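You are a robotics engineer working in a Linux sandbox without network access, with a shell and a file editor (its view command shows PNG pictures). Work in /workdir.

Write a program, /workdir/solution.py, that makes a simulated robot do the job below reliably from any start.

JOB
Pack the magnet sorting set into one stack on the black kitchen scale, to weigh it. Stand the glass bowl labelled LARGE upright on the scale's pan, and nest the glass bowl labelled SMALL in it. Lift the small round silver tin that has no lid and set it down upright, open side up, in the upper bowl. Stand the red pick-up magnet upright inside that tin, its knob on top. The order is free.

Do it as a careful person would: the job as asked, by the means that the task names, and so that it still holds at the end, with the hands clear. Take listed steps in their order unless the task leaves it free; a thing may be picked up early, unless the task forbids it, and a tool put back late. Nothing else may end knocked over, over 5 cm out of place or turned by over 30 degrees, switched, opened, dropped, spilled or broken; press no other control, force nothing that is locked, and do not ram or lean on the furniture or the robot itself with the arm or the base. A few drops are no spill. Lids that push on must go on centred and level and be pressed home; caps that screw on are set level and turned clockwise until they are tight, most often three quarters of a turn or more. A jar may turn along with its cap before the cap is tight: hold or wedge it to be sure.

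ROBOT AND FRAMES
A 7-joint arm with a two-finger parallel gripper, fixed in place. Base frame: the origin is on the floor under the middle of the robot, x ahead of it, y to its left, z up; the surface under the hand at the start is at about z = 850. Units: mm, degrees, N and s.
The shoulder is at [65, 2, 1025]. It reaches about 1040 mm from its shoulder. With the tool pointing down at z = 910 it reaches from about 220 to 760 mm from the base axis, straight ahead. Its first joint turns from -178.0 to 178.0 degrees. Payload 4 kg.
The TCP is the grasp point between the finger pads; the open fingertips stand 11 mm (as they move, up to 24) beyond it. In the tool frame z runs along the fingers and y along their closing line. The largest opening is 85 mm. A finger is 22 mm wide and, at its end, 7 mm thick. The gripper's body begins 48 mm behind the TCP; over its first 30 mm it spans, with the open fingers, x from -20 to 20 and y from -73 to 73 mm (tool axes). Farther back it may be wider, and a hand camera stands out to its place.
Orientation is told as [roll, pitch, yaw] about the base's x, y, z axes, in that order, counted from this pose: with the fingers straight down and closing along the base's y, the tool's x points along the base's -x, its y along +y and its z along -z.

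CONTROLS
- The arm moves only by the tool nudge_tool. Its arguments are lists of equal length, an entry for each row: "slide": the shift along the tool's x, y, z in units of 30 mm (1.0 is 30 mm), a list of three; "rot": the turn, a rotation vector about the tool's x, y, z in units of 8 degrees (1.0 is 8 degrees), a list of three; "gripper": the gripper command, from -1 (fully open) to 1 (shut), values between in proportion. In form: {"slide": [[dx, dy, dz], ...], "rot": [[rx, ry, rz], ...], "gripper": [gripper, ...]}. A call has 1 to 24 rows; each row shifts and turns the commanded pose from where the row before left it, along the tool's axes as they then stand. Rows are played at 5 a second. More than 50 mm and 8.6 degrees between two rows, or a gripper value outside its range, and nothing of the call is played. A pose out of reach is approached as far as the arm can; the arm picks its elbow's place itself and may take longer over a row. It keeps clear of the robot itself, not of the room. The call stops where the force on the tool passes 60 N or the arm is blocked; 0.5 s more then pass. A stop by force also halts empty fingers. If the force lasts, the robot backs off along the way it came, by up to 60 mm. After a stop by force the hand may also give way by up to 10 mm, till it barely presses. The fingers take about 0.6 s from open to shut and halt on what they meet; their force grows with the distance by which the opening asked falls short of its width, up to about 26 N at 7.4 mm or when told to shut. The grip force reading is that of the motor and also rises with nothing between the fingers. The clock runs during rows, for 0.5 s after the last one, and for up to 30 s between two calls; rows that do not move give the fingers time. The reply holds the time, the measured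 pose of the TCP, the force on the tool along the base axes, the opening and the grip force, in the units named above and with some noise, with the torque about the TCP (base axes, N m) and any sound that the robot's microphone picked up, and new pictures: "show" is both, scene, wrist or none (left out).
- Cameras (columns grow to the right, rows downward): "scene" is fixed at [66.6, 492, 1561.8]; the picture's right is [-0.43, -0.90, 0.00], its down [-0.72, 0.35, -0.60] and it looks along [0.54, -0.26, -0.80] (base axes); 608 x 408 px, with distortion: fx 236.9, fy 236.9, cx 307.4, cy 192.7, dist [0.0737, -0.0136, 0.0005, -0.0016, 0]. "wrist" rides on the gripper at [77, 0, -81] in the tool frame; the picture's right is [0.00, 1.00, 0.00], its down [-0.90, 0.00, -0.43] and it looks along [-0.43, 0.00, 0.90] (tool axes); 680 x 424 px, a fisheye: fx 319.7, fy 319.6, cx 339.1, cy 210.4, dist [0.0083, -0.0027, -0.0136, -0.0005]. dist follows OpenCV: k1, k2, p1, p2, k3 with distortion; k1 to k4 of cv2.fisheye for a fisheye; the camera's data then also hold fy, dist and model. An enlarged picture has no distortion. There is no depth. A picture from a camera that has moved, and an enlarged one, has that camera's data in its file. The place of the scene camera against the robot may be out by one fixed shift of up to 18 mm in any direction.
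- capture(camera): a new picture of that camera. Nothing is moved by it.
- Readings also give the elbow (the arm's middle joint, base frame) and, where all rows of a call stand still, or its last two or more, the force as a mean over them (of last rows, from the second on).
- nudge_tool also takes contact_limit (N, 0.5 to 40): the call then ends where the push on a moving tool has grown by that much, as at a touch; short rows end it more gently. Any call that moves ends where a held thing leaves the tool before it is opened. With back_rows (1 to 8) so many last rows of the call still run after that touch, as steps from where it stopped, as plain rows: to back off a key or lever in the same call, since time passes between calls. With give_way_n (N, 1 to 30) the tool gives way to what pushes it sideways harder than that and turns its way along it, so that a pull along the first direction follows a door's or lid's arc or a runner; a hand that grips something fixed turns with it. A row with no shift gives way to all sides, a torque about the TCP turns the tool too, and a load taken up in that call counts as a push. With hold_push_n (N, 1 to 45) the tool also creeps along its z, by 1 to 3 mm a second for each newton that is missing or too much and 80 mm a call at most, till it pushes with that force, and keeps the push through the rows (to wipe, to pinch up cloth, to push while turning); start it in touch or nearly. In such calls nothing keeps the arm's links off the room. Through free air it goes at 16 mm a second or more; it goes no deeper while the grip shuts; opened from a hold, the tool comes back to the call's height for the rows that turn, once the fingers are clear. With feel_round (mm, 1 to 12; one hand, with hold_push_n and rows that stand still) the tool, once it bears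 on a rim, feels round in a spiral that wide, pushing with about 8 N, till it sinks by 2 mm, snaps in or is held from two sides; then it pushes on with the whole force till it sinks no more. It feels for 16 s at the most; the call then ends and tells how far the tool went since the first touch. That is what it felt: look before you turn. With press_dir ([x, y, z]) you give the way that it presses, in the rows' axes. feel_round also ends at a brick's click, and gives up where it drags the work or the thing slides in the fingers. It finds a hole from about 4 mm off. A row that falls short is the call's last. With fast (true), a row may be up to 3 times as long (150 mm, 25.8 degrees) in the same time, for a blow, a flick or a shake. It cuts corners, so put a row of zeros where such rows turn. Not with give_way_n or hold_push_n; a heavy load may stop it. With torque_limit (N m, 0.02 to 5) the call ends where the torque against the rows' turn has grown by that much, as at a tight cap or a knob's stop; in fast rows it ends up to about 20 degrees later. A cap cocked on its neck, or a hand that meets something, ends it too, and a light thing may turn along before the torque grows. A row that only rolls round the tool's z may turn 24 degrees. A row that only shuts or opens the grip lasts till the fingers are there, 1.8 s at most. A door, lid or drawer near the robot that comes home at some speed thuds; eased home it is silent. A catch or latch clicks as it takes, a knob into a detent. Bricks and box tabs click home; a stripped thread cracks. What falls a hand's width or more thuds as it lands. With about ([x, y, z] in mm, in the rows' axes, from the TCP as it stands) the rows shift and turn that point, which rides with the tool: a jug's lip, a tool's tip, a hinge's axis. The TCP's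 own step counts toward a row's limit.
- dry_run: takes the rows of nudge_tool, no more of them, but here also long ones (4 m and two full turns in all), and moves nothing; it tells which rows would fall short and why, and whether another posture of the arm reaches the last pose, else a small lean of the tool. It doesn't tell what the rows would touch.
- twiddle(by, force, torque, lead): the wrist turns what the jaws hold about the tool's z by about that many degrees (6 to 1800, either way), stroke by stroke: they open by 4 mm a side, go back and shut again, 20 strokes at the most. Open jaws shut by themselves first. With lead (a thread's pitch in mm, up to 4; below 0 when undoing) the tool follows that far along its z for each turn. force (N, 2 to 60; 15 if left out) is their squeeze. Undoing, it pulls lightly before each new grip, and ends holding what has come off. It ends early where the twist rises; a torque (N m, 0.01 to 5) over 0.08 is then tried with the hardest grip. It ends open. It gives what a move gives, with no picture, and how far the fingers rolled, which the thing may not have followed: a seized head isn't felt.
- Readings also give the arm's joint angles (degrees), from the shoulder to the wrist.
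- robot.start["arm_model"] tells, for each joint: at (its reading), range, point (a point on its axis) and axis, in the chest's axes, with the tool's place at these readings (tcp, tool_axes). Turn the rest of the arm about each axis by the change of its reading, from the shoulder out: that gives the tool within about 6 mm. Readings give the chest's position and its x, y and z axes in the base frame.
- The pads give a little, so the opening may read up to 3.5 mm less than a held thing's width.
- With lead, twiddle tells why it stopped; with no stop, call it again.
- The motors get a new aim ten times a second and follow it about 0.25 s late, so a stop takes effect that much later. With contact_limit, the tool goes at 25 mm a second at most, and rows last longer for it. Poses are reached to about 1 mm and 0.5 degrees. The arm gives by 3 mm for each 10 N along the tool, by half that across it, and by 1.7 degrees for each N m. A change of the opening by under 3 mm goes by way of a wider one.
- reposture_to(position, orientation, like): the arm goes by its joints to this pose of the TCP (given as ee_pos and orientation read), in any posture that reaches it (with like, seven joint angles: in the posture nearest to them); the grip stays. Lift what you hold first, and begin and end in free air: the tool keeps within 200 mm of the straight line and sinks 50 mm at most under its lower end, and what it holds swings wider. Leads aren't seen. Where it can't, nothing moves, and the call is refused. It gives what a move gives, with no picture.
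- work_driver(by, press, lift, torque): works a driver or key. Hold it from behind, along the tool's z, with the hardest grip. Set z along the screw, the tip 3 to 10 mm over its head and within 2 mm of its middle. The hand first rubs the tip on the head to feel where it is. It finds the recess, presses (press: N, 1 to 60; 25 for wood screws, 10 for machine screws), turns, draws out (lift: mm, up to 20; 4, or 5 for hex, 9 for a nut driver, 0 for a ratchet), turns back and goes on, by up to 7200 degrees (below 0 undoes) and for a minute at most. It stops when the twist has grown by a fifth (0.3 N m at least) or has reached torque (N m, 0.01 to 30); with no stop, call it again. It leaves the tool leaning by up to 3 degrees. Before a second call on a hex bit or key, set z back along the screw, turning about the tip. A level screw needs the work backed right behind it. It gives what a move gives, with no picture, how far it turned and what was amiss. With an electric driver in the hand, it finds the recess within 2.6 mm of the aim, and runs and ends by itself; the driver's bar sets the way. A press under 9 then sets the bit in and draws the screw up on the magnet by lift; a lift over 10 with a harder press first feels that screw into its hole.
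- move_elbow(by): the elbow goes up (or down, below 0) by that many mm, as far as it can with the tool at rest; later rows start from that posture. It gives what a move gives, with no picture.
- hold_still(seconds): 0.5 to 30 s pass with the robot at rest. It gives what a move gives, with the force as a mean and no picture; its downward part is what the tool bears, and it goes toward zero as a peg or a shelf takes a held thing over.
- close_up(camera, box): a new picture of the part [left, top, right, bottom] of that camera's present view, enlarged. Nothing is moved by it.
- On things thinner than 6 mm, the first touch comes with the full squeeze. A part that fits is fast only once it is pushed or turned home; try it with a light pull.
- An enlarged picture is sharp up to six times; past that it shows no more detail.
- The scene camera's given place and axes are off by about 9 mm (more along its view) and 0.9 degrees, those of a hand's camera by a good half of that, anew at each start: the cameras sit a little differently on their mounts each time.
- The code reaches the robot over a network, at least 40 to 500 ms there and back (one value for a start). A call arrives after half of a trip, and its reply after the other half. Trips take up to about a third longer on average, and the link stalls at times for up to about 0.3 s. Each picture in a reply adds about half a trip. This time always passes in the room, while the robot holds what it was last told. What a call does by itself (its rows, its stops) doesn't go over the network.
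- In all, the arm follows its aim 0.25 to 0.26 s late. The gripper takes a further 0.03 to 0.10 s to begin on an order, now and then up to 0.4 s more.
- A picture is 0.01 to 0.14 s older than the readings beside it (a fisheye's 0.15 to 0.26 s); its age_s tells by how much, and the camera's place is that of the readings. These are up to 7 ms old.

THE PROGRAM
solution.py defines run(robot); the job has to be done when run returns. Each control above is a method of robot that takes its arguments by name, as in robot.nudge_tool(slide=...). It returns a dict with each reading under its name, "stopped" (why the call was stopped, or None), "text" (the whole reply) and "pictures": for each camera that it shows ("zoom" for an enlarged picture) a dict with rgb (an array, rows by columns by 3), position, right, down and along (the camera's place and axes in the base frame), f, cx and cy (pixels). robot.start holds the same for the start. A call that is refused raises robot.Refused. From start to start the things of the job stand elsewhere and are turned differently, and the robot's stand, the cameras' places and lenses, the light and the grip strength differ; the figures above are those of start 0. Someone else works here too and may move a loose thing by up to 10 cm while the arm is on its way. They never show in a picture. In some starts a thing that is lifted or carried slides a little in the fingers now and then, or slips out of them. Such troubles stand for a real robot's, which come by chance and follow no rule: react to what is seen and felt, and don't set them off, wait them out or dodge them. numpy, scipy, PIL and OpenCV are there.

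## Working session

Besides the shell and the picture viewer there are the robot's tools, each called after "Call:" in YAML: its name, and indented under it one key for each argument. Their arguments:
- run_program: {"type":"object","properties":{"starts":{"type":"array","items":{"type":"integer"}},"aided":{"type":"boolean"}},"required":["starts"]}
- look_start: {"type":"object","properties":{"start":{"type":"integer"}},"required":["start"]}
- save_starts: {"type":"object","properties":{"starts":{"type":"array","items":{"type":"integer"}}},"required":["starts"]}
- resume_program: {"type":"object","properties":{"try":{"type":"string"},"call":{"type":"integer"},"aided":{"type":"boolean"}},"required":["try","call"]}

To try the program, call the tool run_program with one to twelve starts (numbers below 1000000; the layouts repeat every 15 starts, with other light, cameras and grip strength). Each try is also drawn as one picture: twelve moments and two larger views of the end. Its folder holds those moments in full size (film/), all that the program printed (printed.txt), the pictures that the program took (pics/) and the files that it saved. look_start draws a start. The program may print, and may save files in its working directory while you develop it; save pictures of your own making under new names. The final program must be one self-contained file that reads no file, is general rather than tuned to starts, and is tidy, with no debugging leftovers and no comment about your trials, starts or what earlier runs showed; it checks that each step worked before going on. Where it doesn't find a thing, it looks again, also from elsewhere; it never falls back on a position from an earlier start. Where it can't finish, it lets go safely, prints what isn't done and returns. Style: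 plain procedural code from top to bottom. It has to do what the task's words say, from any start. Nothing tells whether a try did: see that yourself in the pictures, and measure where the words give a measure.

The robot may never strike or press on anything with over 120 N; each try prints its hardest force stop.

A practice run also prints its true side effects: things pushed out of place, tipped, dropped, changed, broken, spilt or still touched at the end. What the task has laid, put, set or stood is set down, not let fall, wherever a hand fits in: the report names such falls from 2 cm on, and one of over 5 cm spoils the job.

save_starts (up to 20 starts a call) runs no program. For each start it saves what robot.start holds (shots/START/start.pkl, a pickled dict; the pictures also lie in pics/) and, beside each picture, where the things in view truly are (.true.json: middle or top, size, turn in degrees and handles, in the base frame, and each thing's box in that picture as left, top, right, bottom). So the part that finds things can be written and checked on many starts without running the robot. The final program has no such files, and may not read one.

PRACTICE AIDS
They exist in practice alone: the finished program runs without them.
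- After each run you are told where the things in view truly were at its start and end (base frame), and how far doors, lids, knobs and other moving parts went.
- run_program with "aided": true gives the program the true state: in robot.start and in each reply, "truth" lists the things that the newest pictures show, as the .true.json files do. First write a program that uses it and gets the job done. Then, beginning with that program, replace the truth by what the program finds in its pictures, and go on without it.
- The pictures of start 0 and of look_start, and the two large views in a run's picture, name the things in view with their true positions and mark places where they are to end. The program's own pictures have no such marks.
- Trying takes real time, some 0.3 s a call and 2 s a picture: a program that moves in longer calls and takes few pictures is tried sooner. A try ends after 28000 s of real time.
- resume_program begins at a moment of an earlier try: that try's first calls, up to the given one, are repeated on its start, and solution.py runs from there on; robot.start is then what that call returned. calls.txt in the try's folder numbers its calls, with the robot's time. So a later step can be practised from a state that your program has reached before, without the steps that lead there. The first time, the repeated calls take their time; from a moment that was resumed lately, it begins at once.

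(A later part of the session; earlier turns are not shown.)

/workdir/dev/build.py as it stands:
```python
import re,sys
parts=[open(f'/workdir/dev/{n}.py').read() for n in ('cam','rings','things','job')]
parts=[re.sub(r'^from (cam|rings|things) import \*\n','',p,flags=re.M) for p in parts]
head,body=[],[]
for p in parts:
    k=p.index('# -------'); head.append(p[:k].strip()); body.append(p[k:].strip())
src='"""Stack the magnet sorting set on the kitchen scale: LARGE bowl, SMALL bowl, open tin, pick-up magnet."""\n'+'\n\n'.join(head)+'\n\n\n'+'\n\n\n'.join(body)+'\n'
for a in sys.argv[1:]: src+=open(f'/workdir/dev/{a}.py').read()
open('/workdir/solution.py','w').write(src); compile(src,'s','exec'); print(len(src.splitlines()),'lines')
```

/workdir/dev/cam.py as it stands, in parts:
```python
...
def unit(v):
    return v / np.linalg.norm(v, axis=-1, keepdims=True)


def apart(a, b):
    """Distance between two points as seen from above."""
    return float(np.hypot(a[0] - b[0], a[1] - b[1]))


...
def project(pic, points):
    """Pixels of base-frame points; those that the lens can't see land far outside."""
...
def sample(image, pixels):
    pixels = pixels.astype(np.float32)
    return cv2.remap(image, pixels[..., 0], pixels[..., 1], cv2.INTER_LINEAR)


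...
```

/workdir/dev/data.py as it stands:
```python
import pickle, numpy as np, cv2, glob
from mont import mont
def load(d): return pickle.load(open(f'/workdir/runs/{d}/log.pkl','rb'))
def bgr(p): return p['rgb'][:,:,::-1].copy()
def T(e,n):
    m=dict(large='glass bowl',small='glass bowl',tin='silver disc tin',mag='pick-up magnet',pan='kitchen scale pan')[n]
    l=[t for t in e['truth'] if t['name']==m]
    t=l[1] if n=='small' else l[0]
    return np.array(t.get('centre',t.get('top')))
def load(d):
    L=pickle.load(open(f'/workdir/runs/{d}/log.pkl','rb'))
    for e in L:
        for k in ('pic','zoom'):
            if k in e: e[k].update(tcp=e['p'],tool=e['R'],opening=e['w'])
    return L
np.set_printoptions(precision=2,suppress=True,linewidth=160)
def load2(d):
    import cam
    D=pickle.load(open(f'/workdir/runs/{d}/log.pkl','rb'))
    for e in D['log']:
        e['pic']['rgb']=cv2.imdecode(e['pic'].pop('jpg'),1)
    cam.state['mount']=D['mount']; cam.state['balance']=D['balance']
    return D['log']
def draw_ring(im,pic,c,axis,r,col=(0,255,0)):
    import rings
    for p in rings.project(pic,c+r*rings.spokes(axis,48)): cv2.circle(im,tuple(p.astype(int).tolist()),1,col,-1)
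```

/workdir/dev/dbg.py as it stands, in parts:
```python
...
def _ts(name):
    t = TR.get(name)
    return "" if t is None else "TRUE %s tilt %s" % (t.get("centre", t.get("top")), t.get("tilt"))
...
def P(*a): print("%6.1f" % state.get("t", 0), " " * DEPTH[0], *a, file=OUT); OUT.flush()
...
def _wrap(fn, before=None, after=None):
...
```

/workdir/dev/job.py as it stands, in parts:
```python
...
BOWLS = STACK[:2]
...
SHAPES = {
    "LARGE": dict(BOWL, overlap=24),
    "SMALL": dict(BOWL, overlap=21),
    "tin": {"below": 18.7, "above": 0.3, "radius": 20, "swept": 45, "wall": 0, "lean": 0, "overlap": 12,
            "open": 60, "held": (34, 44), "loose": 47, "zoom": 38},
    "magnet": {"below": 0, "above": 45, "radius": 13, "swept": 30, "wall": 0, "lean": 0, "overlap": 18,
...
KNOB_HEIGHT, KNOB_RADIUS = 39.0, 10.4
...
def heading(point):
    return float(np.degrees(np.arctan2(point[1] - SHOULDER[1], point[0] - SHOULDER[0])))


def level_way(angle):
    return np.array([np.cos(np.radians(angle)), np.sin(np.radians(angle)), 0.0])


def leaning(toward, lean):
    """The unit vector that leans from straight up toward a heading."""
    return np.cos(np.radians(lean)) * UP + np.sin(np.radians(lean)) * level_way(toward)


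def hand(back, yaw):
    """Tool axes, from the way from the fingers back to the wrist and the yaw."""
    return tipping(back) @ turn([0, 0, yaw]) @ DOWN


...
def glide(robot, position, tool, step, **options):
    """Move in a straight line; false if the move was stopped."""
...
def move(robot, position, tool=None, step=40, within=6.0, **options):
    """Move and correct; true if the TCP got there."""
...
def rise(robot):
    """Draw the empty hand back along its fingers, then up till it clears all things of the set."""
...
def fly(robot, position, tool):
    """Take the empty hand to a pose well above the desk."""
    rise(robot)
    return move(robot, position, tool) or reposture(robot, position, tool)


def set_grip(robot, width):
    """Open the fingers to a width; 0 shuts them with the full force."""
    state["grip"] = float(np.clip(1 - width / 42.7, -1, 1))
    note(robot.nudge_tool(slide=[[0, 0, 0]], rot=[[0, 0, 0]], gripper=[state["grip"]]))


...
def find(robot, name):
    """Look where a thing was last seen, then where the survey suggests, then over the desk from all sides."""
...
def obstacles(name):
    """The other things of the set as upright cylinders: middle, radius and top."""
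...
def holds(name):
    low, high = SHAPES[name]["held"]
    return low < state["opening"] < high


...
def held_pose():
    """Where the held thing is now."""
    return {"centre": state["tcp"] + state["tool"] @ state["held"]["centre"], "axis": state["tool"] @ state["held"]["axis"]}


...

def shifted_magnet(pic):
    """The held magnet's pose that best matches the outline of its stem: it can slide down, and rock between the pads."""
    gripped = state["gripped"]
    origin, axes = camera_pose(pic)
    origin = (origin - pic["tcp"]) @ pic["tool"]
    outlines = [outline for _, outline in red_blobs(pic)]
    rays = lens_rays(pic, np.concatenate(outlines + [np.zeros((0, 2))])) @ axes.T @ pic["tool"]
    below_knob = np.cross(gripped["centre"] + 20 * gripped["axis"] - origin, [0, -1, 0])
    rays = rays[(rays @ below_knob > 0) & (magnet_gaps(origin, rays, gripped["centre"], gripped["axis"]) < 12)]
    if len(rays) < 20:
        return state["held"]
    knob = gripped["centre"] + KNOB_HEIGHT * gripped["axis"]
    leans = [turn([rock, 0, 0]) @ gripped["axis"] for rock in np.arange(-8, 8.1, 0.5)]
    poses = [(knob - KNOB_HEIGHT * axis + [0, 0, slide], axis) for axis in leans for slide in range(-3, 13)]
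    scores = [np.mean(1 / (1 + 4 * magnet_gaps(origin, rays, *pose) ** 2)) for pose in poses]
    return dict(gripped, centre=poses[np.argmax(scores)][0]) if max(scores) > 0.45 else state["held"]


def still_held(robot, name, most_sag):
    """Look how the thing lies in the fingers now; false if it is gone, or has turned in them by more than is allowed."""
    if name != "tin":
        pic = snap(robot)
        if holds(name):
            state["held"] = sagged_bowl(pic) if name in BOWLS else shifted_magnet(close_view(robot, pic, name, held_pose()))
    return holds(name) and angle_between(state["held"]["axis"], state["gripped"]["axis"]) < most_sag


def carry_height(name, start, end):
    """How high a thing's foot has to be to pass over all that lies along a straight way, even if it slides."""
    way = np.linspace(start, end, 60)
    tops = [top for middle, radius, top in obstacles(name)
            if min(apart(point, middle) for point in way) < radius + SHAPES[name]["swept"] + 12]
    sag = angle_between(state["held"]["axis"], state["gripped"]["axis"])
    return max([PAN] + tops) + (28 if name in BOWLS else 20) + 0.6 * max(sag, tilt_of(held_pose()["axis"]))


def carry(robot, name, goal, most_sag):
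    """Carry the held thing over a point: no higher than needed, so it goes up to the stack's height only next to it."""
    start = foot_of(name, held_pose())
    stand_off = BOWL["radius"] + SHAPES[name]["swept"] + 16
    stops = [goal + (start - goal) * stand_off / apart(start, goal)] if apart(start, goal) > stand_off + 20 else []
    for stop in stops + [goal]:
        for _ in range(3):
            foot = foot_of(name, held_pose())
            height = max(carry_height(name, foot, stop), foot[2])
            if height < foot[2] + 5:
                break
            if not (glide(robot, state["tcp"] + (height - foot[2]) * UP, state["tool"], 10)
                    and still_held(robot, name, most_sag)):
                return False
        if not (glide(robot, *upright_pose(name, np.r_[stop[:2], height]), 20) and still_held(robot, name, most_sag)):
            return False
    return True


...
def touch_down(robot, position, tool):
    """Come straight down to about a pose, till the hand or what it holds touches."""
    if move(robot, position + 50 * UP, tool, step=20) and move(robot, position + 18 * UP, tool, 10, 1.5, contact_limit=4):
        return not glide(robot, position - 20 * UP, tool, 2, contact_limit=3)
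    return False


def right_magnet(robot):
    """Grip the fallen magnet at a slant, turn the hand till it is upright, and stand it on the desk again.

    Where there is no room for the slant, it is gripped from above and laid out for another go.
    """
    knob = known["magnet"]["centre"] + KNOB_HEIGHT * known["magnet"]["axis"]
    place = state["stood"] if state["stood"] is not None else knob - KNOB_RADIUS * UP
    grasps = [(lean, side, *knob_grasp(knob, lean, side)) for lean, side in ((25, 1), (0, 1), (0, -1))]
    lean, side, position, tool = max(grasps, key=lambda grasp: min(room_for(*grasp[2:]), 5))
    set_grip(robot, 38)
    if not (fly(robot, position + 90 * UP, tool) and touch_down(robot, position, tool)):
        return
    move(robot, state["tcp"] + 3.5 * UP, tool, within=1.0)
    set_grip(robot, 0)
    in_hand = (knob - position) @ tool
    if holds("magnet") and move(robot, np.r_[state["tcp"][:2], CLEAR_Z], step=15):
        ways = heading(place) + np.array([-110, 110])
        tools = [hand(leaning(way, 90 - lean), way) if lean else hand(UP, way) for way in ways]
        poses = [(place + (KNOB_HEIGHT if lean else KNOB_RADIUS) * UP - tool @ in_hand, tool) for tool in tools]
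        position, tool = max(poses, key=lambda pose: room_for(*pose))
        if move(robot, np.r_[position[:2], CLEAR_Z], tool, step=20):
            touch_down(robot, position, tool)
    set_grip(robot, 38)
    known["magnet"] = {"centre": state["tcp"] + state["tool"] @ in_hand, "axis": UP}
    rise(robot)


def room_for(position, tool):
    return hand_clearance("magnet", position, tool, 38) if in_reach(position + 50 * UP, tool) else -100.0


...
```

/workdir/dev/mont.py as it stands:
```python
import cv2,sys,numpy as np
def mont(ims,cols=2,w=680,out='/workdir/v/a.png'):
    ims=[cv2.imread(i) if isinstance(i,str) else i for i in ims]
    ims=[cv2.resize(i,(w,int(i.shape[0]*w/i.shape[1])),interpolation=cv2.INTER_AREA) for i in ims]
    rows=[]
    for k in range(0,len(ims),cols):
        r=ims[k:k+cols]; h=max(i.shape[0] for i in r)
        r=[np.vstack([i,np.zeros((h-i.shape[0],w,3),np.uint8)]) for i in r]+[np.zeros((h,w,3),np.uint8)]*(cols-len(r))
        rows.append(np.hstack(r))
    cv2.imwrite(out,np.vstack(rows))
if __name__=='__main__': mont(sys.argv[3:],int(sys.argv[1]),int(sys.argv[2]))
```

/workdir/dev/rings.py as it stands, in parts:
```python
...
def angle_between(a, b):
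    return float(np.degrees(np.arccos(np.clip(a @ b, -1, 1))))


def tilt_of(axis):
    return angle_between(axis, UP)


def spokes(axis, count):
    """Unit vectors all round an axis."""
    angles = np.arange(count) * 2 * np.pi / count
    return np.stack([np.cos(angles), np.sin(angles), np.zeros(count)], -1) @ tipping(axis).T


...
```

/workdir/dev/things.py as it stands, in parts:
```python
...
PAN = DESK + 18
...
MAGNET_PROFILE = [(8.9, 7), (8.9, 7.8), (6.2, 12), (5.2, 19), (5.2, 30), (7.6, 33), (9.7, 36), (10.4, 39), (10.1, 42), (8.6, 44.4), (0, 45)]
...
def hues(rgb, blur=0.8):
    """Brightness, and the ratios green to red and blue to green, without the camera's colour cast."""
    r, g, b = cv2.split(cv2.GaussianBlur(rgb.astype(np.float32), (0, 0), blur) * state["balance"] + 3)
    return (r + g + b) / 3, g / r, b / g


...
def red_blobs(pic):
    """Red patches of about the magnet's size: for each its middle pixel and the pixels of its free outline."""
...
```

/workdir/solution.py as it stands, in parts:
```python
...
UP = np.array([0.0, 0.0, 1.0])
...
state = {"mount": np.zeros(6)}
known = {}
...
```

Call:
resume_program:
  try: "018_start35"
  call: 160
  aided: true

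```text
start 35: the program ran to its end; ended at 348 s after 99 calls; force stops 0; side effects: none; picture: runs/020_start35/film.png
truly, at the start (base frame, mm): glass bowl middle [731.0, 290.0, 890.0], turned -90.0 degrees; kitchen scale pan top [368.0, 465.0, 868.0], turned -90.0 degrees; glass bowl middle [499.0, 16.0, 890.0], turned -90.0 degrees; silver disc tin middle [516.0, 232.0, 871.0], turned -60.0 degrees; pick-up magnet middle [363.0, 170.0, 872.0], turned -95.0 degrees; plywood base board middle [619.0, 155.0, 856.0], turned -85.0 degrees; tied cable bundle middle [607.0, -82.0, 861.0], turned -90.0 degrees
truly, at the end (base frame, mm): glass bowl middle [368.0, 462.0, 896.0], turned -58.0 degrees; kitchen scale pan top [368.0, 465.0, 868.0], turned -90.0 degrees; glass bowl middle [368.0, 461.0, 914.0], turned -45.0 degrees; silver disc tin middle [371.0, 466.0, 901.0], turned -22.0 degrees; pick-up magnet middle [371.0, 465.0, 918.0], turned -42.0 degrees; plywood base board middle [619.0, 155.0, 856.0], turned -85.0 degrees; bend of the ribbon cable middle [723.0, 89.0, 870.0], turned to 0.0 degrees (shut -80.0, open 80.0)
truly, parts that move: bend of the ribbon cable turns from -80 (shut) to 80 (open) degrees: 0 at the start, 0 to 0 on the way, 0 at the end; kitchen scale tare button slides from 0 (shut) to 2 (open) mm: -0 at the start, -0 to -0 on the way, -0 at the end; bend of the ribbon cable turns from -80 (shut) to 80 (open) degrees: -0 at the start, -0 to -0 on the way, -0 at the end; bend of the ribbon cable turns from -80 (shut) to 80 (open) degrees: 0 at the start, 0 to 0 on the way, 0 at the end; bend of the ribbon cable turns from -80 (shut) to 80 (open) degrees: 0.1 at the start, 0.1 to 0.1 on the way, 0.1 at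 the end; bend of the ribbon cable turns from -80 (shut) to 80 (open) degrees: 0.1 at the start, 0.1 to 0.1 on the way, 0.1 at the end; bend of the ribbon cable turns from -80 (shut) to 80 (open) degrees: 0 at the start, 0 to 0 on the way, 0 at the end; bend of the ribbon cable turns from -80 (shut) to 80 (open) degrees: 0 at the start, 0 to 0 on the way, 0 at the end
The set stands in one stack on the scale.
```

```bash
cd /workdir && cut -c1-200 runs/020_start35/out.txt
```

```text
 211.4  reposture -> True
 238.5  refit -> #7 SMALL [369.9 463.1 914.1] tilt 1 q 0.99 TRUE [368.0, 461.0, 914.0] tilt 1
 238.5  read_label -> {'LARGE': 0.5, 'SMALL': 0.87}
 238.5  check_stack 
 243.0   refit -> #9 tin [370.9 464.5 901. ] tilt 1 q 1.00 TRUE [370.0, 465.0, 901.0] tilt 1
 243.0   refit -> #9 magnet None TRUE [331.0, 270.0, 861.0] tilt 93
 243.0  check_stack -> ['LARGE', 'SMALL', 'tin']
 243.0  find magnet
 243.0   sightings -> ('magnet', [array([349.1, 280.8, 853.6])])
 246.5   rough_fits -> #11 magnet ['[332.  269.7 862.9] tilt 93 q 0.97']
 246.5   refit -> #12 magnet [331.9 270.1 864.4] tilt 92 q 1.00 TRUE [331.0, 270.0, 861.0] tilt 93
 246.5  find -> (True, '[331.9 270.1 864.4] tilt 92 q 1.00', 'TRUE [331.0, 270.0, 861.0] tilt 93')
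 246.5  right_magnet 
 246.5   room_for 
 246.5   room_for -> (np.float64(116.07614007946421), array([ 349.6,  280.3, 1024.9]), 85.2, 'TRUE [331.0, 270.0, 861.0] tilt 93')
 246.5   room_for 
 246.5   room_for -> (np.float64(97.17679665513043), array([ 349.6,  280.3, 1024.9]), 85.2, 'TRUE [331.0, 270.0, 861.0] tilt 93')
 246.5   room_for 
 246.5   room_for -> (np.float64(78.46560856768434), array([ 349.6,  280.3, 1024.9]), 85.2, 'TRUE [331.0, 270.0, 861.0] tilt 93')
 251.4   touch_down 
 257.6    stopped: stopped in row 14: the force on the tool changed by as much  [312.9, 261.9, 875.4] [-0.3, -0.9, 0.6] w 37.4
 257.6   touch_down -> (True, array([312.9, 261.9, 875.4]), 37.4, 'TRUE [331.0, 270.0, 861.0] tilt 93')
 261.7   room_for 
 261.7   room_for -> (np.float64(227.07291732979138), array([ 313.7,  261.5, 1010.6]), 20.7, 'TRUE [331.0, 270.0, 861.0] tilt 93')
 261.7   room_for 
 261.7   room_for -> (np.float64(139.16345421109136), array([ 313.7,  261.5, 1010.6]), 20.7, 'TRUE [331.0, 270.0, 861.0] tilt 93')
 266.7   stopped: stopped in row 20: the held thing left the tool; the command [346.8, 191.8, 1009.2] [-0.4, 0.6, 0.2] w 0.0
 267.8  right_magnet -> (None, array([ 346.9,  191.9, 1009.3]), 37.6, 'TRUE [331.0, 270.0, 861.0] tilt 93')
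 267.8  find magnet
 270.8   rough_fits -> #14 magnet ['[368.5 227.1 862.9] tilt 86 q 0.88']
 270.8   refit -> #15 magnet [368.5 227.2 863.5] tilt 88 q 0.85 TRUE [368.0, 228.0, 861.0] tilt 93
 270.8  find -> (True, '[368.5 227.2 863.5] tilt 88 q 0.85', 'TRUE [368.0, 228.0, 861.0] tilt 93')
 270.8  right_magnet 
 270.8   room_for 
 270.8   room_for -> (np.float64(116.01578186693462), array([ 345.1,  205.1, 1024.7]), 37.6, 'TRUE [368.0, 228.0, 861.0] tilt 93')
 270.8   room_for 
 270.8   room_for -> (np.float64(116.00410780531743), array([ 345.1,  205.1, 1024.7]), 37.6, 'TRUE [368.0, 228.0, 861.0] tilt 93')
 270.8   room_for 
 270.8   room_for -> (np.float64(116.00410780531743), array([ 345.1,  205.1, 1024.7]), 37.6, 'TRUE [368.0, 228.0, 861.0] tilt 93')
 276.9   touch_down 
 283.1    stopped: stopped in row 14: the force on the tool changed by as much  [388.2, 229.9, 875.1] [0.9, -1.0, 0.1] w 37.6
 283.1   touch_down -> (True, array([388.2, 229.9, 875.1]), 37.6, 'TRUE [368.0, 228.0, 861.0] tilt 93')
 287.2   room_for 
 287.2   room_for -> (np.float64(227.07291732979138), array([ 388.1,  229.7, 1011. ]), 20.6, 'TRUE [368.0, 228.0, 861.0] tilt 93')
 287.2   room_for 
 287.2   room_for -> (np.float64(139.16345421109136), array([ 388.1,  229.7, 1011. ]), 20.6, 'TRUE [368.0, 228.0, 861.0] tilt 93')
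 293.7   touch_down 
 299.8    stopped: stopped in row 11: the force on the tool changed by as much  [365.6, 154.4, 893.5] [-0.1, 0.0, 0.9] w 20.6
 299.8   touch_down -> (True, array([365.6, 154.4, 893.5]), 20.6, 'TRUE [368.0, 228.0, 861.0] tilt 93')
 303.0  right_magnet -> (None, array([ 369.7,  126.9, 1010.6]), 37.7, 'TRUE [368.0, 228.0, 861.0] tilt 93')
 303.0  find magnet
 306.9   rough_fits -> #17 magnet ['[364.3 170.  870.6] tilt 2 q 0.96']
 306.9   refit -> #18 magnet [364.1 170.7 873.3] tilt 1 q 1.00 TRUE [363.0, 171.0, 872.0] tilt 0
 306.9  find -> (True, '[364.2 170.6 873.3] tilt 0 q 0.00', 'TRUE [363.0, 171.0, 872.0] tilt 0')
 306.9  pick magnet
 306.9   choose_grasp -> (0.0, 0)
 310.4   refit -> #20 magnet [363.5 171.9 874.8] tilt 2 q 0.91 TRUE [363.0, 171.0, 872.0] tilt 0
 314.0   refit -> #22 magnet [362.9 172.3 873.8] tilt 5 q 0.92 TRUE [363.0, 171.0, 872.0] tilt 0
 315.4  pick -> (True, 20.3)
 315.4  put_on_stack magnet
 317.5   still_held -> (True, '#24', '[366. 172. 904.] tilt 0 q 0.00', 'sag 0', 'TRUE [363.0, 171.0, 909.0] tilt 0')
 319.3   still_held -> (True, '#26', '[366.2 172.  910.9] tilt 0 q 0.00', 'sag 0', 'TRUE [363.0, 171.0, 916.0] tilt 0')
 322.9   still_held -> (True, '#28', '[367.3 364.2 914.4] tilt 0 q 0.00', 'sag 0', 'TRUE [366.0, 364.0, 914.0] tilt 1')
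 326.2   still_held -> (True, '#30', '[367.1 364.1 984.1] tilt 0 q 0.00', 'sag 0', 'TRUE [366.0, 364.0, 985.0] tilt 1')
 329.0   still_held -> (True, '#32', '[367.8 460.5 981.6] tilt 0 q 0.00', 'sag 0', 'TRUE [368.0, 463.0, 986.0] tilt 7')
 329.0   carry -> (True, array([ 369.9,  463.9, 1014.9]), 20.3)
 330.0   refit -> #34 tin [370.9 464.6 901. ] tilt 0 q 0.91 TRUE [370.0, 465.0, 901.0] tilt 1
 330.0   base_unmoved -> True
 333.8   still_held -> (True, '#36', '[370.1 464.4 948.7] tilt 0 q 0.00', 'sag 0', 'TRUE [371.0, 467.0, 949.0] tilt 7')
 338.6   stopped: stopped in row 15: the force on the tool changed by as much  [374.1, 468.0, 947.6] [0.1, 0.2, 0.7] w 20.3
 338.6   lower -> 0.3 seat [370.9 464.6 895.8]
 341.4  check_stack 
 344.1   refit -> #38 tin [371.7 465.7 901.3] tilt 3 q 0.80 TRUE [371.0, 466.0, 901.0] tilt 1
 344.1   refit -> #38 magnet [371.6 466.2 921.1] tilt 1 q 1.00 TRUE [371.0, 465.0, 918.0] tilt 1
 344.1  check_stack -> ['LARGE', 'SMALL', 'tin', 'magnet']
 347.8  END LARGE TRUE [368.0, 462.0, 896.0] tilt 0 SMALL TRUE [368.0, 461.0, 914.0] tilt 1 tin TRUE [371.0, 466.0, 901.0] tilt 1 magnet TRUE [371.0, 465.0, 918.0] tilt 1
```

View /workdir/runs/020_start35/film.png

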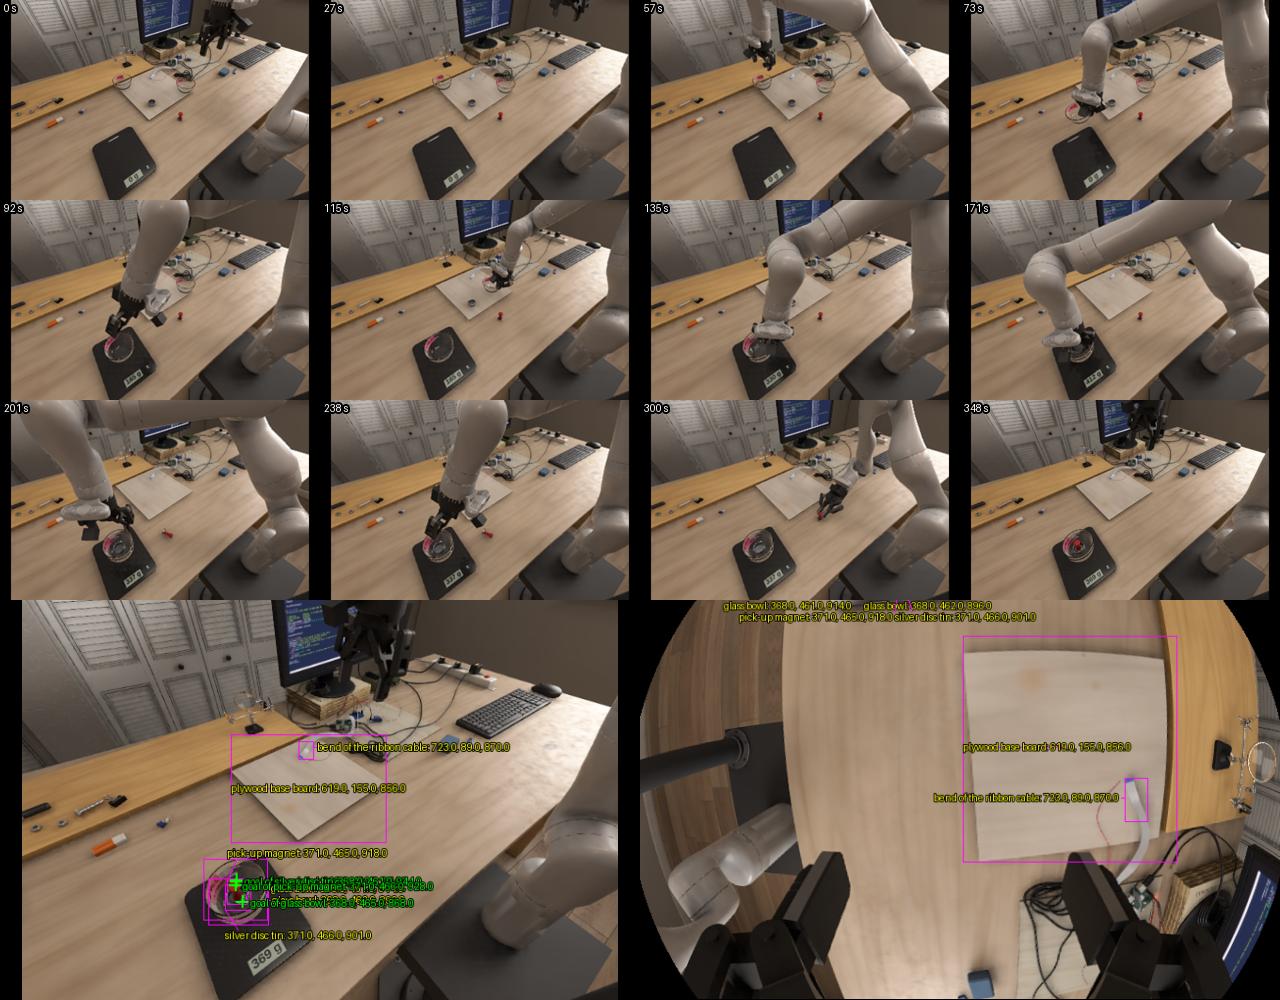

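```bash
cd /workdir/dev && cat > t29.py <<'E'
from data import *
from job import *
import sys
ims=[]
for spec in sys.argv[1:]:
    d,n=spec.split(':'); L=load2(d); p=L[int(n)]['pic']
    im=np.clip(bgr(p)*1.5,0,255).astype(np.uint8)
    for _,o in red_blobs(p):
        for q in o: cv2.circle(im,tuple(int(v) for v in q),2,(0,255,0),-1)
    h=L[int(n)]['held']
    c=p['tcp']+p['tool']@h['centre']; a=p['tool']@h['axis']
    cv2.putText(im,spec,(5,30),0,1,(0,255,0),2); ims.append(im[100:600,140:540])
mont(ims,4,320)
E
python3 t29.py 020_start35:24 020_start35:28 020_start35:32 020_start35:36 018_start33:69 018_start30:66 019_start43:71 019_start42:80
```

```text
(no output)
```

View /workdir/v/a.png

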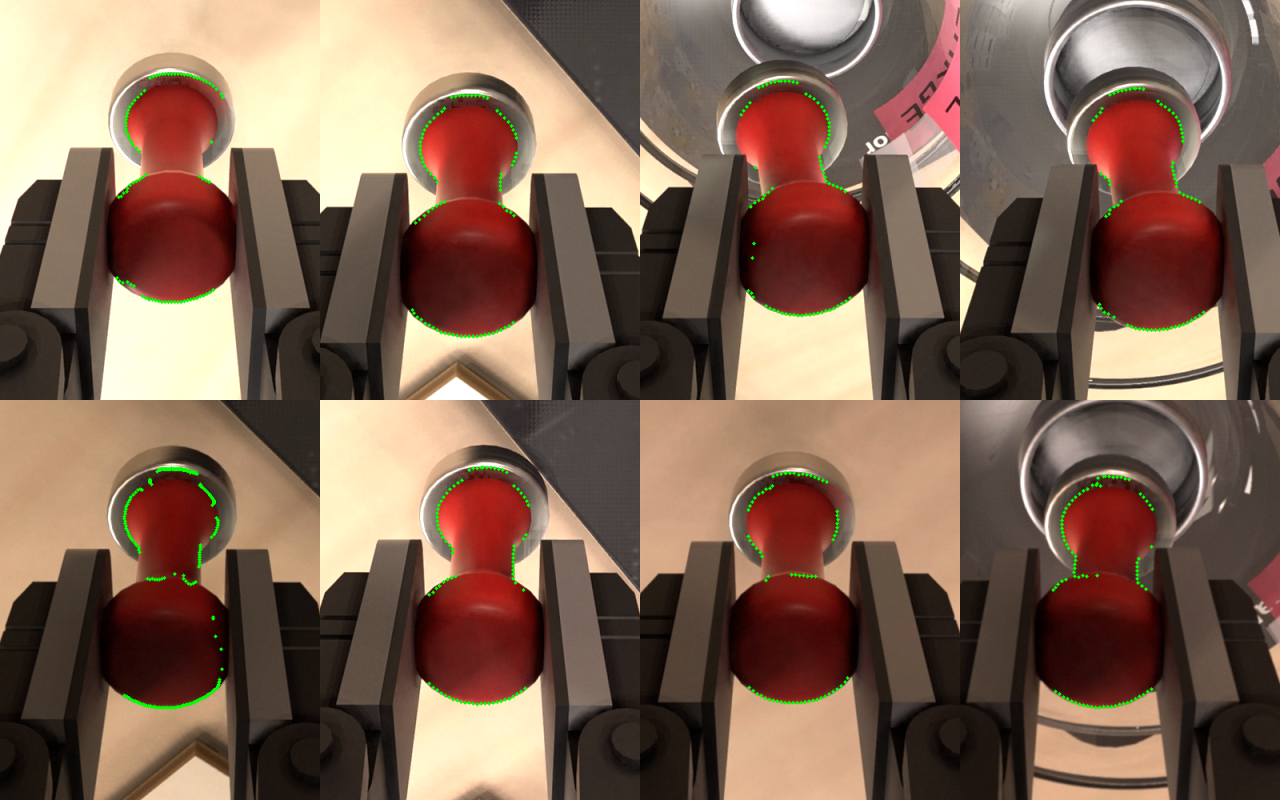

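```bash
cd /workdir/dev && cat > t28.py <<'E'
from data import *
import job
from job import *
import sys,time
def TT(e,n): return [t for t in e['truth'] if t['name']==n][0]
def rocked(pic, gripped):
    bright, green, _ = hues(pic["rgb"], 1.5)
    red = np.sqrt(bright) * np.clip(0.6 - green, 0, 1)
    shifts = np.stack(np.meshgrid(0, np.arange(-8, 8.1, 0.25), np.arange(-3, 12.1, 0.5)), -1).reshape(-1, 3)
    out = spokes(UP, 48)
    out = out[out[:, 0] > -0.4]
    middles = gripped["centre"] + 7.4 * gripped["axis"] + shifts[:, None]
    inside, outside = (sample(red, project(pic, pic["tcp"] + (middles + r * out) @ pic["tool"].T)) for r in (8.3, 9.5))
    score = (inside - outside).mean(1) / (inside.mean(1).max() + 1e-6)
    return score.max(), shifts[score.argmax()]
E=[]
for d in sorted(glob.glob('/workdir/runs/01[89]_*')+glob.glob('/workdir/runs/020*')):
    d=d.split('/')[-1]; L=load2(d); g=None; row=[]
    for i,e in enumerate(L):
        if e['kind']=='zoom' and ('shifted_magnet' in e['by'] or 'still_held' in e['by']):
            p=e['pic']; t=TT(e,'pick-up magnet'); c=np.array(t['centre'])
            true=(c-p['tcp'])@p['tool']
            g=g or e['held']
            s,sh=rocked(p,g)
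            err=g['centre']+22.3*g['axis']+sh*[1,16.7/31.6,1]-true; E.append(err)
            row.append('t%d s%.2f y%+.1f z%+.1f e(%+.1f %+.1f)'%(t['tilt'],s,sh[1],sh[2],err[1],err[2]))
    print(d[4:],' | '.join(row))
print(np.mean(E,0),np.std(E,0))
E
python3 t28.py | cut -c1-220
```

```text
start30 t0 s0.83 y+1.0 z+2.0 e(+0.5 +0.9) | t1 s0.90 y+0.8 z+1.5 e(+0.1 +0.9) | t1 s0.90 y+1.0 z+2.0 e(+0.6 +1.7) | t0 s0.88 y+0.8 z+2.0 e(+1.0 +1.4) | t0 s0.90 y+0.8 z+2.0 e(+0.1 +1.1)
start31 t0 s0.89 y+0.0 z+1.5 e(-0.5 +0.7) | t3 s0.92 y-1.8 z+0.0 e(+0.1 +0.7) | t3 s0.90 y-2.0 z+0.5 e(+0.1 +1.4) | t4 s0.90 y-2.2 z+0.0 e(-0.1 +0.5) | t4 s0.91 y-2.0 z-0.5 e(+0.6 -0.4)
start32 t0 s0.89 y-0.2 z+1.0 e(-0.3 +1.3) | t0 s0.91 y+0.0 z+1.0 e(+0.3 +1.2) | t0 s0.90 y+0.0 z+1.5 e(+0.3 +1.9) | t1 s0.91 y-0.2 z+1.5 e(-0.0 +2.4) | t0 s0.90 y+0.0 z+2.0 e(-0.4 +2.1)
start33 t0 s0.87 y-1.5 z+0.0 e(-0.6 -0.3) | t1 s0.90 y-1.2 z+0.0 e(-0.6 -0.1) | t1 s0.89 y-1.2 z+0.5 e(-0.9 +0.4) | t0 s0.89 y-1.2 z+0.5 e(-0.6 +0.7) | t0 s0.89 y-1.5 z+0.5 e(-0.7 +0.7)
start34 t0 s0.87 y-0.8 z+2.0 e(-1.2 +1.6) | t1 s0.90 y-0.8 z+2.5 e(-0.4 +1.9) | t1 s0.91 y-0.5 z+1.5 e(-0.7 +1.1) | t1 s0.90 y-0.5 z+2.0 e(-0.1 +1.3) | t1 s0.91 y-0.8 z+2.0 e(-0.5 +1.4)
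start35 t1 s0.75 y+0.8 z+2.0 e(-0.0 +1.9)
start36 t1 s0.90 y+0.5 z+2.0 e(+1.4 +1.4) | t1 s0.88 y+0.5 z+2.0 e(+0.9 +0.8) | t1 s0.89 y+1.0 z+2.0 e(+1.1 +1.7) | t1 s0.91 y+0.8 z+2.0 e(+0.8 +1.4) | t1 s0.89 y+0.8 z+2.0 e(+0.7 +1.2)
start37 t0 s0.92 y-1.2 z+2.5 e(-0.1 +1.2) | t0 s0.91 y-1.5 z+3.0 e(-0.0 +2.6) | t0 s0.94 y-1.2 z+3.0 e(+0.0 +1.8) | t1 s0.94 y-1.2 z+2.5 e(-0.4 +1.4) | t1 s0.94 y-1.5 z+2.5 e(-0.7 +1.3)
start38 t1 s0.99 y-0.5 z+0.5 e(-0.5 +0.6) | t0 s0.97 y-0.8 z+1.0 e(-0.9 +0.8) | t0 s0.98 y-0.5 z+1.0 e(-0.2 +0.5) | t0 s0.91 y-1.0 z+1.0 e(-0.4 +1.0) | t0 s0.97 y-0.5 z+1.5 e(-0.7 +1.1)
start39 t0 s0.93 y+0.2 z+1.5 e(-0.2 +1.3) | t0 s0.90 y+0.2 z+1.0 e(+0.3 +0.1) | t0 s0.91 y+0.2 z+0.5 e(-0.1 -0.2) | t0 s0.89 y+0.0 z+1.0 e(+0.6 +0.9) | t1 s0.91 y+0.2 z+1.5 e(-0.1 +0.9)
start40 t1 s0.92 y-0.5 z+5.5 e(-0.3 +1.3) | t1 s0.93 y-0.8 z+6.0 e(-1.2 +2.6) | t1 s0.90 y-0.5 z+6.0 e(-0.7 +1.7)
start41 t0 s0.91 y+0.0 z+1.5 e(-0.3 +0.4) | t1 s0.91 y+0.0 z+2.0 e(-0.3 +1.7) | t1 s0.89 y+0.0 z+2.0 e(+0.3 +1.9) | t0 s0.88 y-0.2 z+2.5 e(-0.4 +1.6) | t1 s0.90 y+0.2 z+2.0 e(-0.2 +1.2)
start42 t0 s0.93 y-0.8 z+0.5 e(-0.5 +1.1) | t1 s0.89 y-0.5 z+1.5 e(-0.2 +1.9) | t4 s0.89 y+1.8 z+1.0 e(-0.9 +2.5) | t5 s0.92 y+1.8 z+1.0 e(-0.6 +2.4) | t5 s0.91 y+1.8 z+1.5 e(-0.6 +3.1)
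start43 t0 s0.83 y-0.8 z+0.5 e(-0.3 -0.3) | t0 s0.88 y-0.5 z+0.0 e(-0.3 -1.0) | t0 s0.87 y-0.8 z+0.0 e(-0.4 -1.1) | t0 s0.89 y-0.5 z+1.0 e(-0.3 +0.0) | t0 s0.89 y-1.0 z+0.5 e(-0.7 -0.5)
start44 t1 s0.88 y+1.0 z+2.0 e(+0.7 +0.8) | t4 s0.96 y-0.8 z+1.0 e(+0.5 +0.4) | t4 s0.96 y-0.5 z+1.5 e(+0.8 +0.9) | t4 s0.92 y-0.8 z+1.0 e(+0.3 +0.3) | t4 s0.94 y-0.8 z+1.5 e(+1.3 +0.9)
start35 t0 s0.77 y+1.0 z+1.0 e(+1.0 +0.1) | t0 s0.79 y+0.8 z+1.5 e(+1.0 +0.7) | t1 s0.93 y+0.5 z+0.5 e(+0.5 -0.9) | t1 s0.92 y+0.8 z+1.5 e(+0.5 +0.4) | t7 s0.90 y-3.2 z+0.5 e(+0.2 +0.1) | t7 s0.88 y-3.2 z+0.5 e(+0.1 +0.1
[-0.58 -0.05  0.99] [0.83 0.59 0.86]
```

```bash
cd /workdir/dev && python3 - <<'E'
s=open('job.py').read()
def rep(a,b,cnt=1):
    global s
    assert s.count(a)==cnt,(a,s.count(a))
    s=s.replace(a,b)
def between(a,b,new):
    global s
    i=s.index(a); j=s.index(b,i)
    s=s[:i]+new+s[j:]

between('def shifted_magnet','def still_held','''def shifted_magnet(pic):
    """The held magnet's pose that best matches the red stem's lower edge: it can slide down, and rock between the pads."""
    gripped, (radius, height) = state["gripped"], MAGNET_PROFILE[0]
    bright, green, _ = hues(pic["rgb"], 1.5)
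    red = np.sqrt(bright) * np.clip(0.6 - green, 0, 1)
    shifts = np.mgrid[:1, -8:8.1:0.25, -3:12.1:0.5].reshape(3, -1).T
    middles = gripped["centre"] + height * gripped["axis"] + shifts[:, None]
    out = np.array([way for way in spokes(UP, 48) if way[0] > -0.4])
    inside, outside = (sample(red, project(pic, pic["tcp"] + (middles + r * out) @ pic["tool"].T)).mean(1)
                       for r in (radius - 0.6, radius + 0.6))
    best = np.argmax(inside - outside)
    if inside[best] - outside[best] <= 0.55 * inside.max():
        return state["held"]
    axis = unit(gripped["axis"] - [0, shifts[best, 1] / (KNOB_HEIGHT - height), 0])
    return {"centre": middles[best, 0] - height * axis - [0, 0, 1], "axis": axis}


''')
between('def carry_height','def carry(','''def top_along(name, start, end):
    """The top of all that lies along a held thing's straight way."""
    way = np.linspace(start, end, 60)
    return max([PAN] + [top for middle, radius, top in obstacles(name)
                        if min(apart(point, middle) for point in way) < radius + SHAPES[name]["swept"] + 12])


def carry_height(name, start, end):
    """How high a thing's foot has to be on a straight way, even if it slides."""
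    sag = angle_between(state["held"]["axis"], state["gripped"]["axis"])
    return top_along(name, start, end) + (28 if name in BOWLS else 20) + 0.6 * max(sag, tilt_of(held_pose()["axis"]))


''')
between('    in_hand = (knob - position) @ tool','def room_for','''    in_hand = (knob - position) @ tool
    clear = top_along("magnet", knob, place) + KNOB_HEIGHT + 20
    if holds("magnet") and move(robot, np.r_[knob[:2], clear] - tool @ in_hand, step=10):
        ways = heading(place) + np.array([-110, 110])
        tools = [hand(leaning(way, 90 - lean), way) if lean else hand(UP, way) for way in ways]
        poses = [(place + (KNOB_HEIGHT if lean else KNOB_RADIUS) * UP - tool @ in_hand, tool) for tool in tools]
        position, tool = max(poses, key=lambda pose: room_for(*pose))
        if move(robot, np.r_[place[:2], clear] - tool @ in_hand, tool, step=15):
            touch_down(robot, position, tool)
    set_grip(robot, 38)
    known["magnet"] = {"centre": state["tcp"] + state["tool"] @ in_hand, "axis": UP}
    rise(robot)


''')
rep('''    if move(robot, position + 50 * UP, tool, step=20) and move(robot, position + 18 * UP, tool, 10, 1.5, contact_limit=4):
        return not glide(robot, position - 20 * UP, tool, 2, contact_limit=3)
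    return False
''','''    return (move(robot, position + 18 * UP, tool, step=10, within=1.5, contact_limit=4)
            and not glide(robot, position - 20 * UP, tool, 2, contact_limit=3))
''')
open('job.py','w').write(s)
E
cat > exp3.py <<'E'


# ======== experiment: topple the magnet and right it, many times
for _f in ("touch_down",): _wrap(_f, None, lambda r, *a: (r, state["tcp"], state["opening"]))
_wrap("knob_grasp", None, lambda r, k, l, s: (l, s, round(room_for(*r))))
def build_stack(robot):
    for alpha in (0, 180, 45, 225, 90, 270, 135, 315):
        if not find(robot, "magnet"): return
        c = known["magnet"]["centre"]
        if state["stood"] is None: state["stood"] = c
        a = heading(c) + alpha
        way = level_way(a)
        tool = hand(UP, heading(c) - 90 + (alpha + 90) % 180 - 90 - (20 if alpha % 180 == 90 else 0) * 0)
        if alpha % 180 == 90: tool = hand(UP, heading(c) - 180)
        set_grip(robot, 0)
        fly(robot, c - 40 * way + 130 * UP, tool)
        move(robot, c - 40 * way + 56 * UP, tool, step=15)
        move(robot, c + 15 * way + 56 * UP, tool, step=8)
        move(robot, c + 10 * way + 130 * UP, tool, step=15)
        for k in range(4):
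            if not find(robot, "magnet"): return
            m = known["magnet"]
            P("RESULT alpha", alpha, "go", k, "tilt", round(tilt_of(m["axis"])), "dir", round((np.degrees(np.arctan2(m["axis"][1], m["axis"][0])) - heading(m["centre"])) % 360), _ts("magnet"))
            if tilt_of(m["axis"]) < 45: break
            right_magnet(robot)
E
python3 build.py dbg exp3
```

```text
1372 lines
```

Call:
run_program:
  starts: [44,42,38]
  aided: true

```text
start 44: the program ran to its end; ended at 542 s after 335 calls; force stops 0; side effects: pickup magnet tipped; pickup magnet is still touched; pickup magnet was dropped, not set down; picture: runs/021_start44/film.png
truly, at the start (base frame, mm): glass bowl middle [731.0, 190.0, 890.0], turned -90.0 degrees; kitchen scale pan top [368.0, 365.0, 868.0], turned -90.0 degrees; glass bowl middle [499.0, -84.0, 890.0], turned -90.0 degrees; silver disc tin middle [561.0, 121.0, 871.0], turned -80.0 degrees; pick-up magnet middle [181.0, 206.0, 872.0], turned 32.0 degrees; plywood base board middle [619.0, 55.0, 856.0], turned -85.0 degrees; kitchen scale tare button middle [264.0, 310.0, 869.0], slid to -0.0 (shut 0.0, open 2.0); kitchen scale middle [350.0, 365.0, 859.0], turned -90.0 degrees; bend of the ribbon cable middle [723.0, -11.0, 870.0], turned to 0.0 degrees (shut -80.0, open 80.0); bend of the ribbon cable middle [746.0, -70.0, 884.0], turned to 0.0 degrees (shut -80.0, open 80.0); tied cable bundle middle [607.0, -182.0, 861.0], turned -90.0 degrees; bend of the ribbon cable middle [741.0, -125.0, 879.0], turned to 0.1 degrees (shut -80.0, open 80.0)
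truly, at the end (base frame, mm): glass bowl middle [731.0, 190.0, 890.0], turned -90.0 degrees; kitchen scale pan top [368.0, 365.0, 868.0], turned -90.0 degrees; glass bowl middle [499.0, -84.0, 890.0], turned -90.0 degrees; silver disc tin middle [561.0, 121.0, 871.0], turned -80.0 degrees; pick-up magnet middle [125.0, 202.0, 751.0], turned 126.0 degrees; plywood base board middle [619.0, 55.0, 856.0], turned -85.0 degrees; kitchen scale tare button middle [264.0, 310.0, 869.0], slid to -0.0 (shut 0.0, open 2.0); kitchen scale middle [350.0, 365.0, 859.0], turned -90.0 degrees
truly, parts that move: kitchen scale tare button slides from 0 (shut) to 2 (open) mm: -0 at the start, -0 to -0 on the way, -0 at the end; bend of the ribbon cable turns from -80 (shut) to 80 (open) degrees: 0 at the start, 0 to 0 on the way, 0 at the end; bend of the ribbon cable turns from -80 (shut) to 80 (open) degrees: 0 at the start, 0 to 0 on the way, 0 at the end; bend of the ribbon cable turns from -80 (shut) to 80 (open) degrees: 0.1 at the start, 0.1 to 0.1 on the way, 0.1 at the end; bend of the ribbon cable turns from -80 (shut) to 80 (open) degrees: -0 at the start, -0 to -0 on the way, -0 at the end; blue binder clip jaw turns from 0 (shut) to 38 (open) degrees: -0 at the start, -0 to -0 on the way, -0 at the end; cell tester test button slides from 0 (shut) to 5 (open) mm: -0 at the start, -0 to -0 on the way, -0 at the end; bend of the ribbon cable turns from -80 (shut) to 80 (open) degrees: 0.1 at the start, 0.1 to 0.1 on the way, 0.1 at the end
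Not on the stack: LARGE, SMALL, tin, magnet

start 42: the program ran to its end; ended at 744 s after 485 calls; force stops 0; side effects: pickup magnet tipped; picture: runs/021_start42/film.png
truly, at the start (base frame, mm): glass bowl middle [781.0, 240.0, 890.0], turned -90.0 degrees; kitchen scale pan top [418.0, 415.0, 868.0], turned -90.0 degrees; glass bowl middle [549.0, -34.0, 890.0], turned -90.0 degrees; silver disc tin middle [595.0, 194.0, 871.0], turned 126.0 degrees; pick-up magnet middle [456.0, -6.0, 872.0], turned -54.0 degrees; kitchen scale tare button middle [314.0, 360.0, 869.0], slid to -0.0 (shut 0.0, open 2.0); kitchen scale middle [400.0, 415.0, 859.0], turned -90.0 degrees
truly, at the end (base frame, mm): glass bowl middle [781.0, 240.0, 890.0], turned -90.0 degrees; kitchen scale pan top [418.0, 415.0, 868.0], turned -90.0 degrees; glass bowl middle [458.0, -23.0, 878.0], turned -48.0 degrees; silver disc tin middle [595.0, 194.0, 871.0], turned 126.0 degrees; pick-up magnet middle [472.0, -24.0, 867.0], turned 6.0 degrees; kitchen scale tare button middle [314.0, 360.0, 869.0], slid to -0.0 (shut 0.0, open 2.0); plywood base board middle [669.0, 105.0, 856.0], turned -85.0 degrees; kitchen scale middle [400.0, 415.0, 859.0], turned -90.0 degrees
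truly, parts that move: kitchen scale tare button slides from 0 (shut) to 2 (open) mm: -0 at the start, -0 to -0 on the way, -0 at the end; blue binder clip jaw turns from 0 (shut) to 38 (open) degrees: -0 at the start, -0 to -0 on the way, -0 at the end; blue binder clip lever turns from 0 (shut) to 160 (open) degrees: -0 at the start, -0 to -0 on the way, -0 at the end; blue binder clip lever turns from 0 (shut) to 160 (open) degrees: -0 at the start, -0 to -0 on the way, -0 at the end; cell tester test button slides from 0 (shut) to 5 (open) mm: -0 at the start, -0 to -0 on the way, -0 at the end; bend of the ribbon cable turns from -80 (shut) to 80 (open) degrees: 0 at the start, 0 to 0 on the way, 0 at the end; bend of the ribbon cable turns from -80 (shut) to 80 (open) degrees: 0 at the start, 0 to 0 on the way, 0 at the end; bend of the ribbon cable turns from -80 (shut) to 80 (open) degrees: 0.1 at the start, 0.1 to 0.1 on the way, 0.1 at the end
Not on the stack: LARGE, SMALL, tin, magnet

start 38: the program ran to its end; ended at 480 s after 293 calls; force stops 0; side effects: none; picture: runs/021_start38/film.png
truly, at the start (base frame, mm): glass bowl middle [731.0, -360.0, 890.0], turned -90.0 degrees; kitchen scale pan top [368.0, -185.0, 868.0], turned -90.0 degrees; glass bowl middle [499.0, -634.0, 890.0], turned -90.0 degrees; silver disc tin middle [541.0, -435.0, 871.0], turned 120.0 degrees; pick-up magnet middle [253.0, -404.0, 872.0], turned -137.0 degrees; kitchen scale middle [350.0, -185.0, 859.0], turned -90.0 degrees; kitchen scale tare button middle [264.0, -240.0, 869.0], slid to -0.0 (shut 0.0, open 2.0)
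truly, at the end (base frame, mm): glass bowl middle [731.0, -360.0, 890.0], turned -90.0 degrees; kitchen scale pan top [368.0, -185.0, 868.0], turned -90.0 degrees; glass bowl middle [499.0, -634.0, 890.0], turned -90.0 degrees; silver disc tin middle [541.0, -435.0, 871.0], turned 120.0 degrees; pick-up magnet middle [252.0, -402.0, 872.0], turned -94.0 degrees; cell tester test button middle [490.0, 194.0, 876.0], slid to -0.0 (shut 0.0, open 5.0); cell tester middle [469.0, 225.0, 862.0], turned -90.0 degrees; small binder clip jaw middle [626.0, 240.0, 870.0], turned to -0.0 degrees (shut 0.0, open 38.0); aa battery middle [437.0, 350.0, 857.0], turned -82.0 degrees; small binder clip middle [626.0, 240.0, 868.0], turned -90.0 degrees; steel parts dish middle [625.0, 235.0, 871.0], turned -90.0 degrees; aa battery middle [472.0, 355.0, 857.0], turned -95.0 degrees; aa battery middle [507.0, 345.0, 857.0], turned -78.0 degrees; small binder clip jaw middle [660.0, 231.0, 870.0], turned to -0.0 degrees (shut 0.0, open 38.0); small binder clip middle [659.0, 231.0, 868.0], turned -90.0 degrees; screw tin lid middle [580.0, 375.0, 867.0], turned -90.0 degrees
truly, parts that move: kitchen scale tare button slides from 0 (shut) to 2 (open) mm: -0 at the start, -0 to -0 on the way, -0 at the end; cell tester test button slides from 0 (shut) to 5 (open) mm: -0 at the start, -0 to -0 on the way, -0 at the end; cell tester spring contact slides from 0 (shut) to 1 (open) mm: -0 at the start, -0 to -0 on the way, -0 at the end; small binder clip jaw turns from 0 (shut) to 38 (open) degrees: -0 at the start, -0 to -0 on the way, -0 at the end; small binder clip jaw turns from 0 (shut) to 38 (open) degrees: -0 at the start, -0 to -0 on the way, -0 at the end; small binder clip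 jaw turns from 0 (shut) to 38 (open) degrees: -0 at the start, -0 to -0 on the way, -0 at the end; blue binder clip jaw turns from 0 (shut) to 38 (open) degrees: -0 at the start, -0 to -0 on the way, -0 at the end; blue binder clip lever turns from 0 (shut) to 160 (open) degrees: -0 at the start, -0 to -0 on the way, -0 at the end
Not on the stack: LARGE, SMALL, tin, magnet
```

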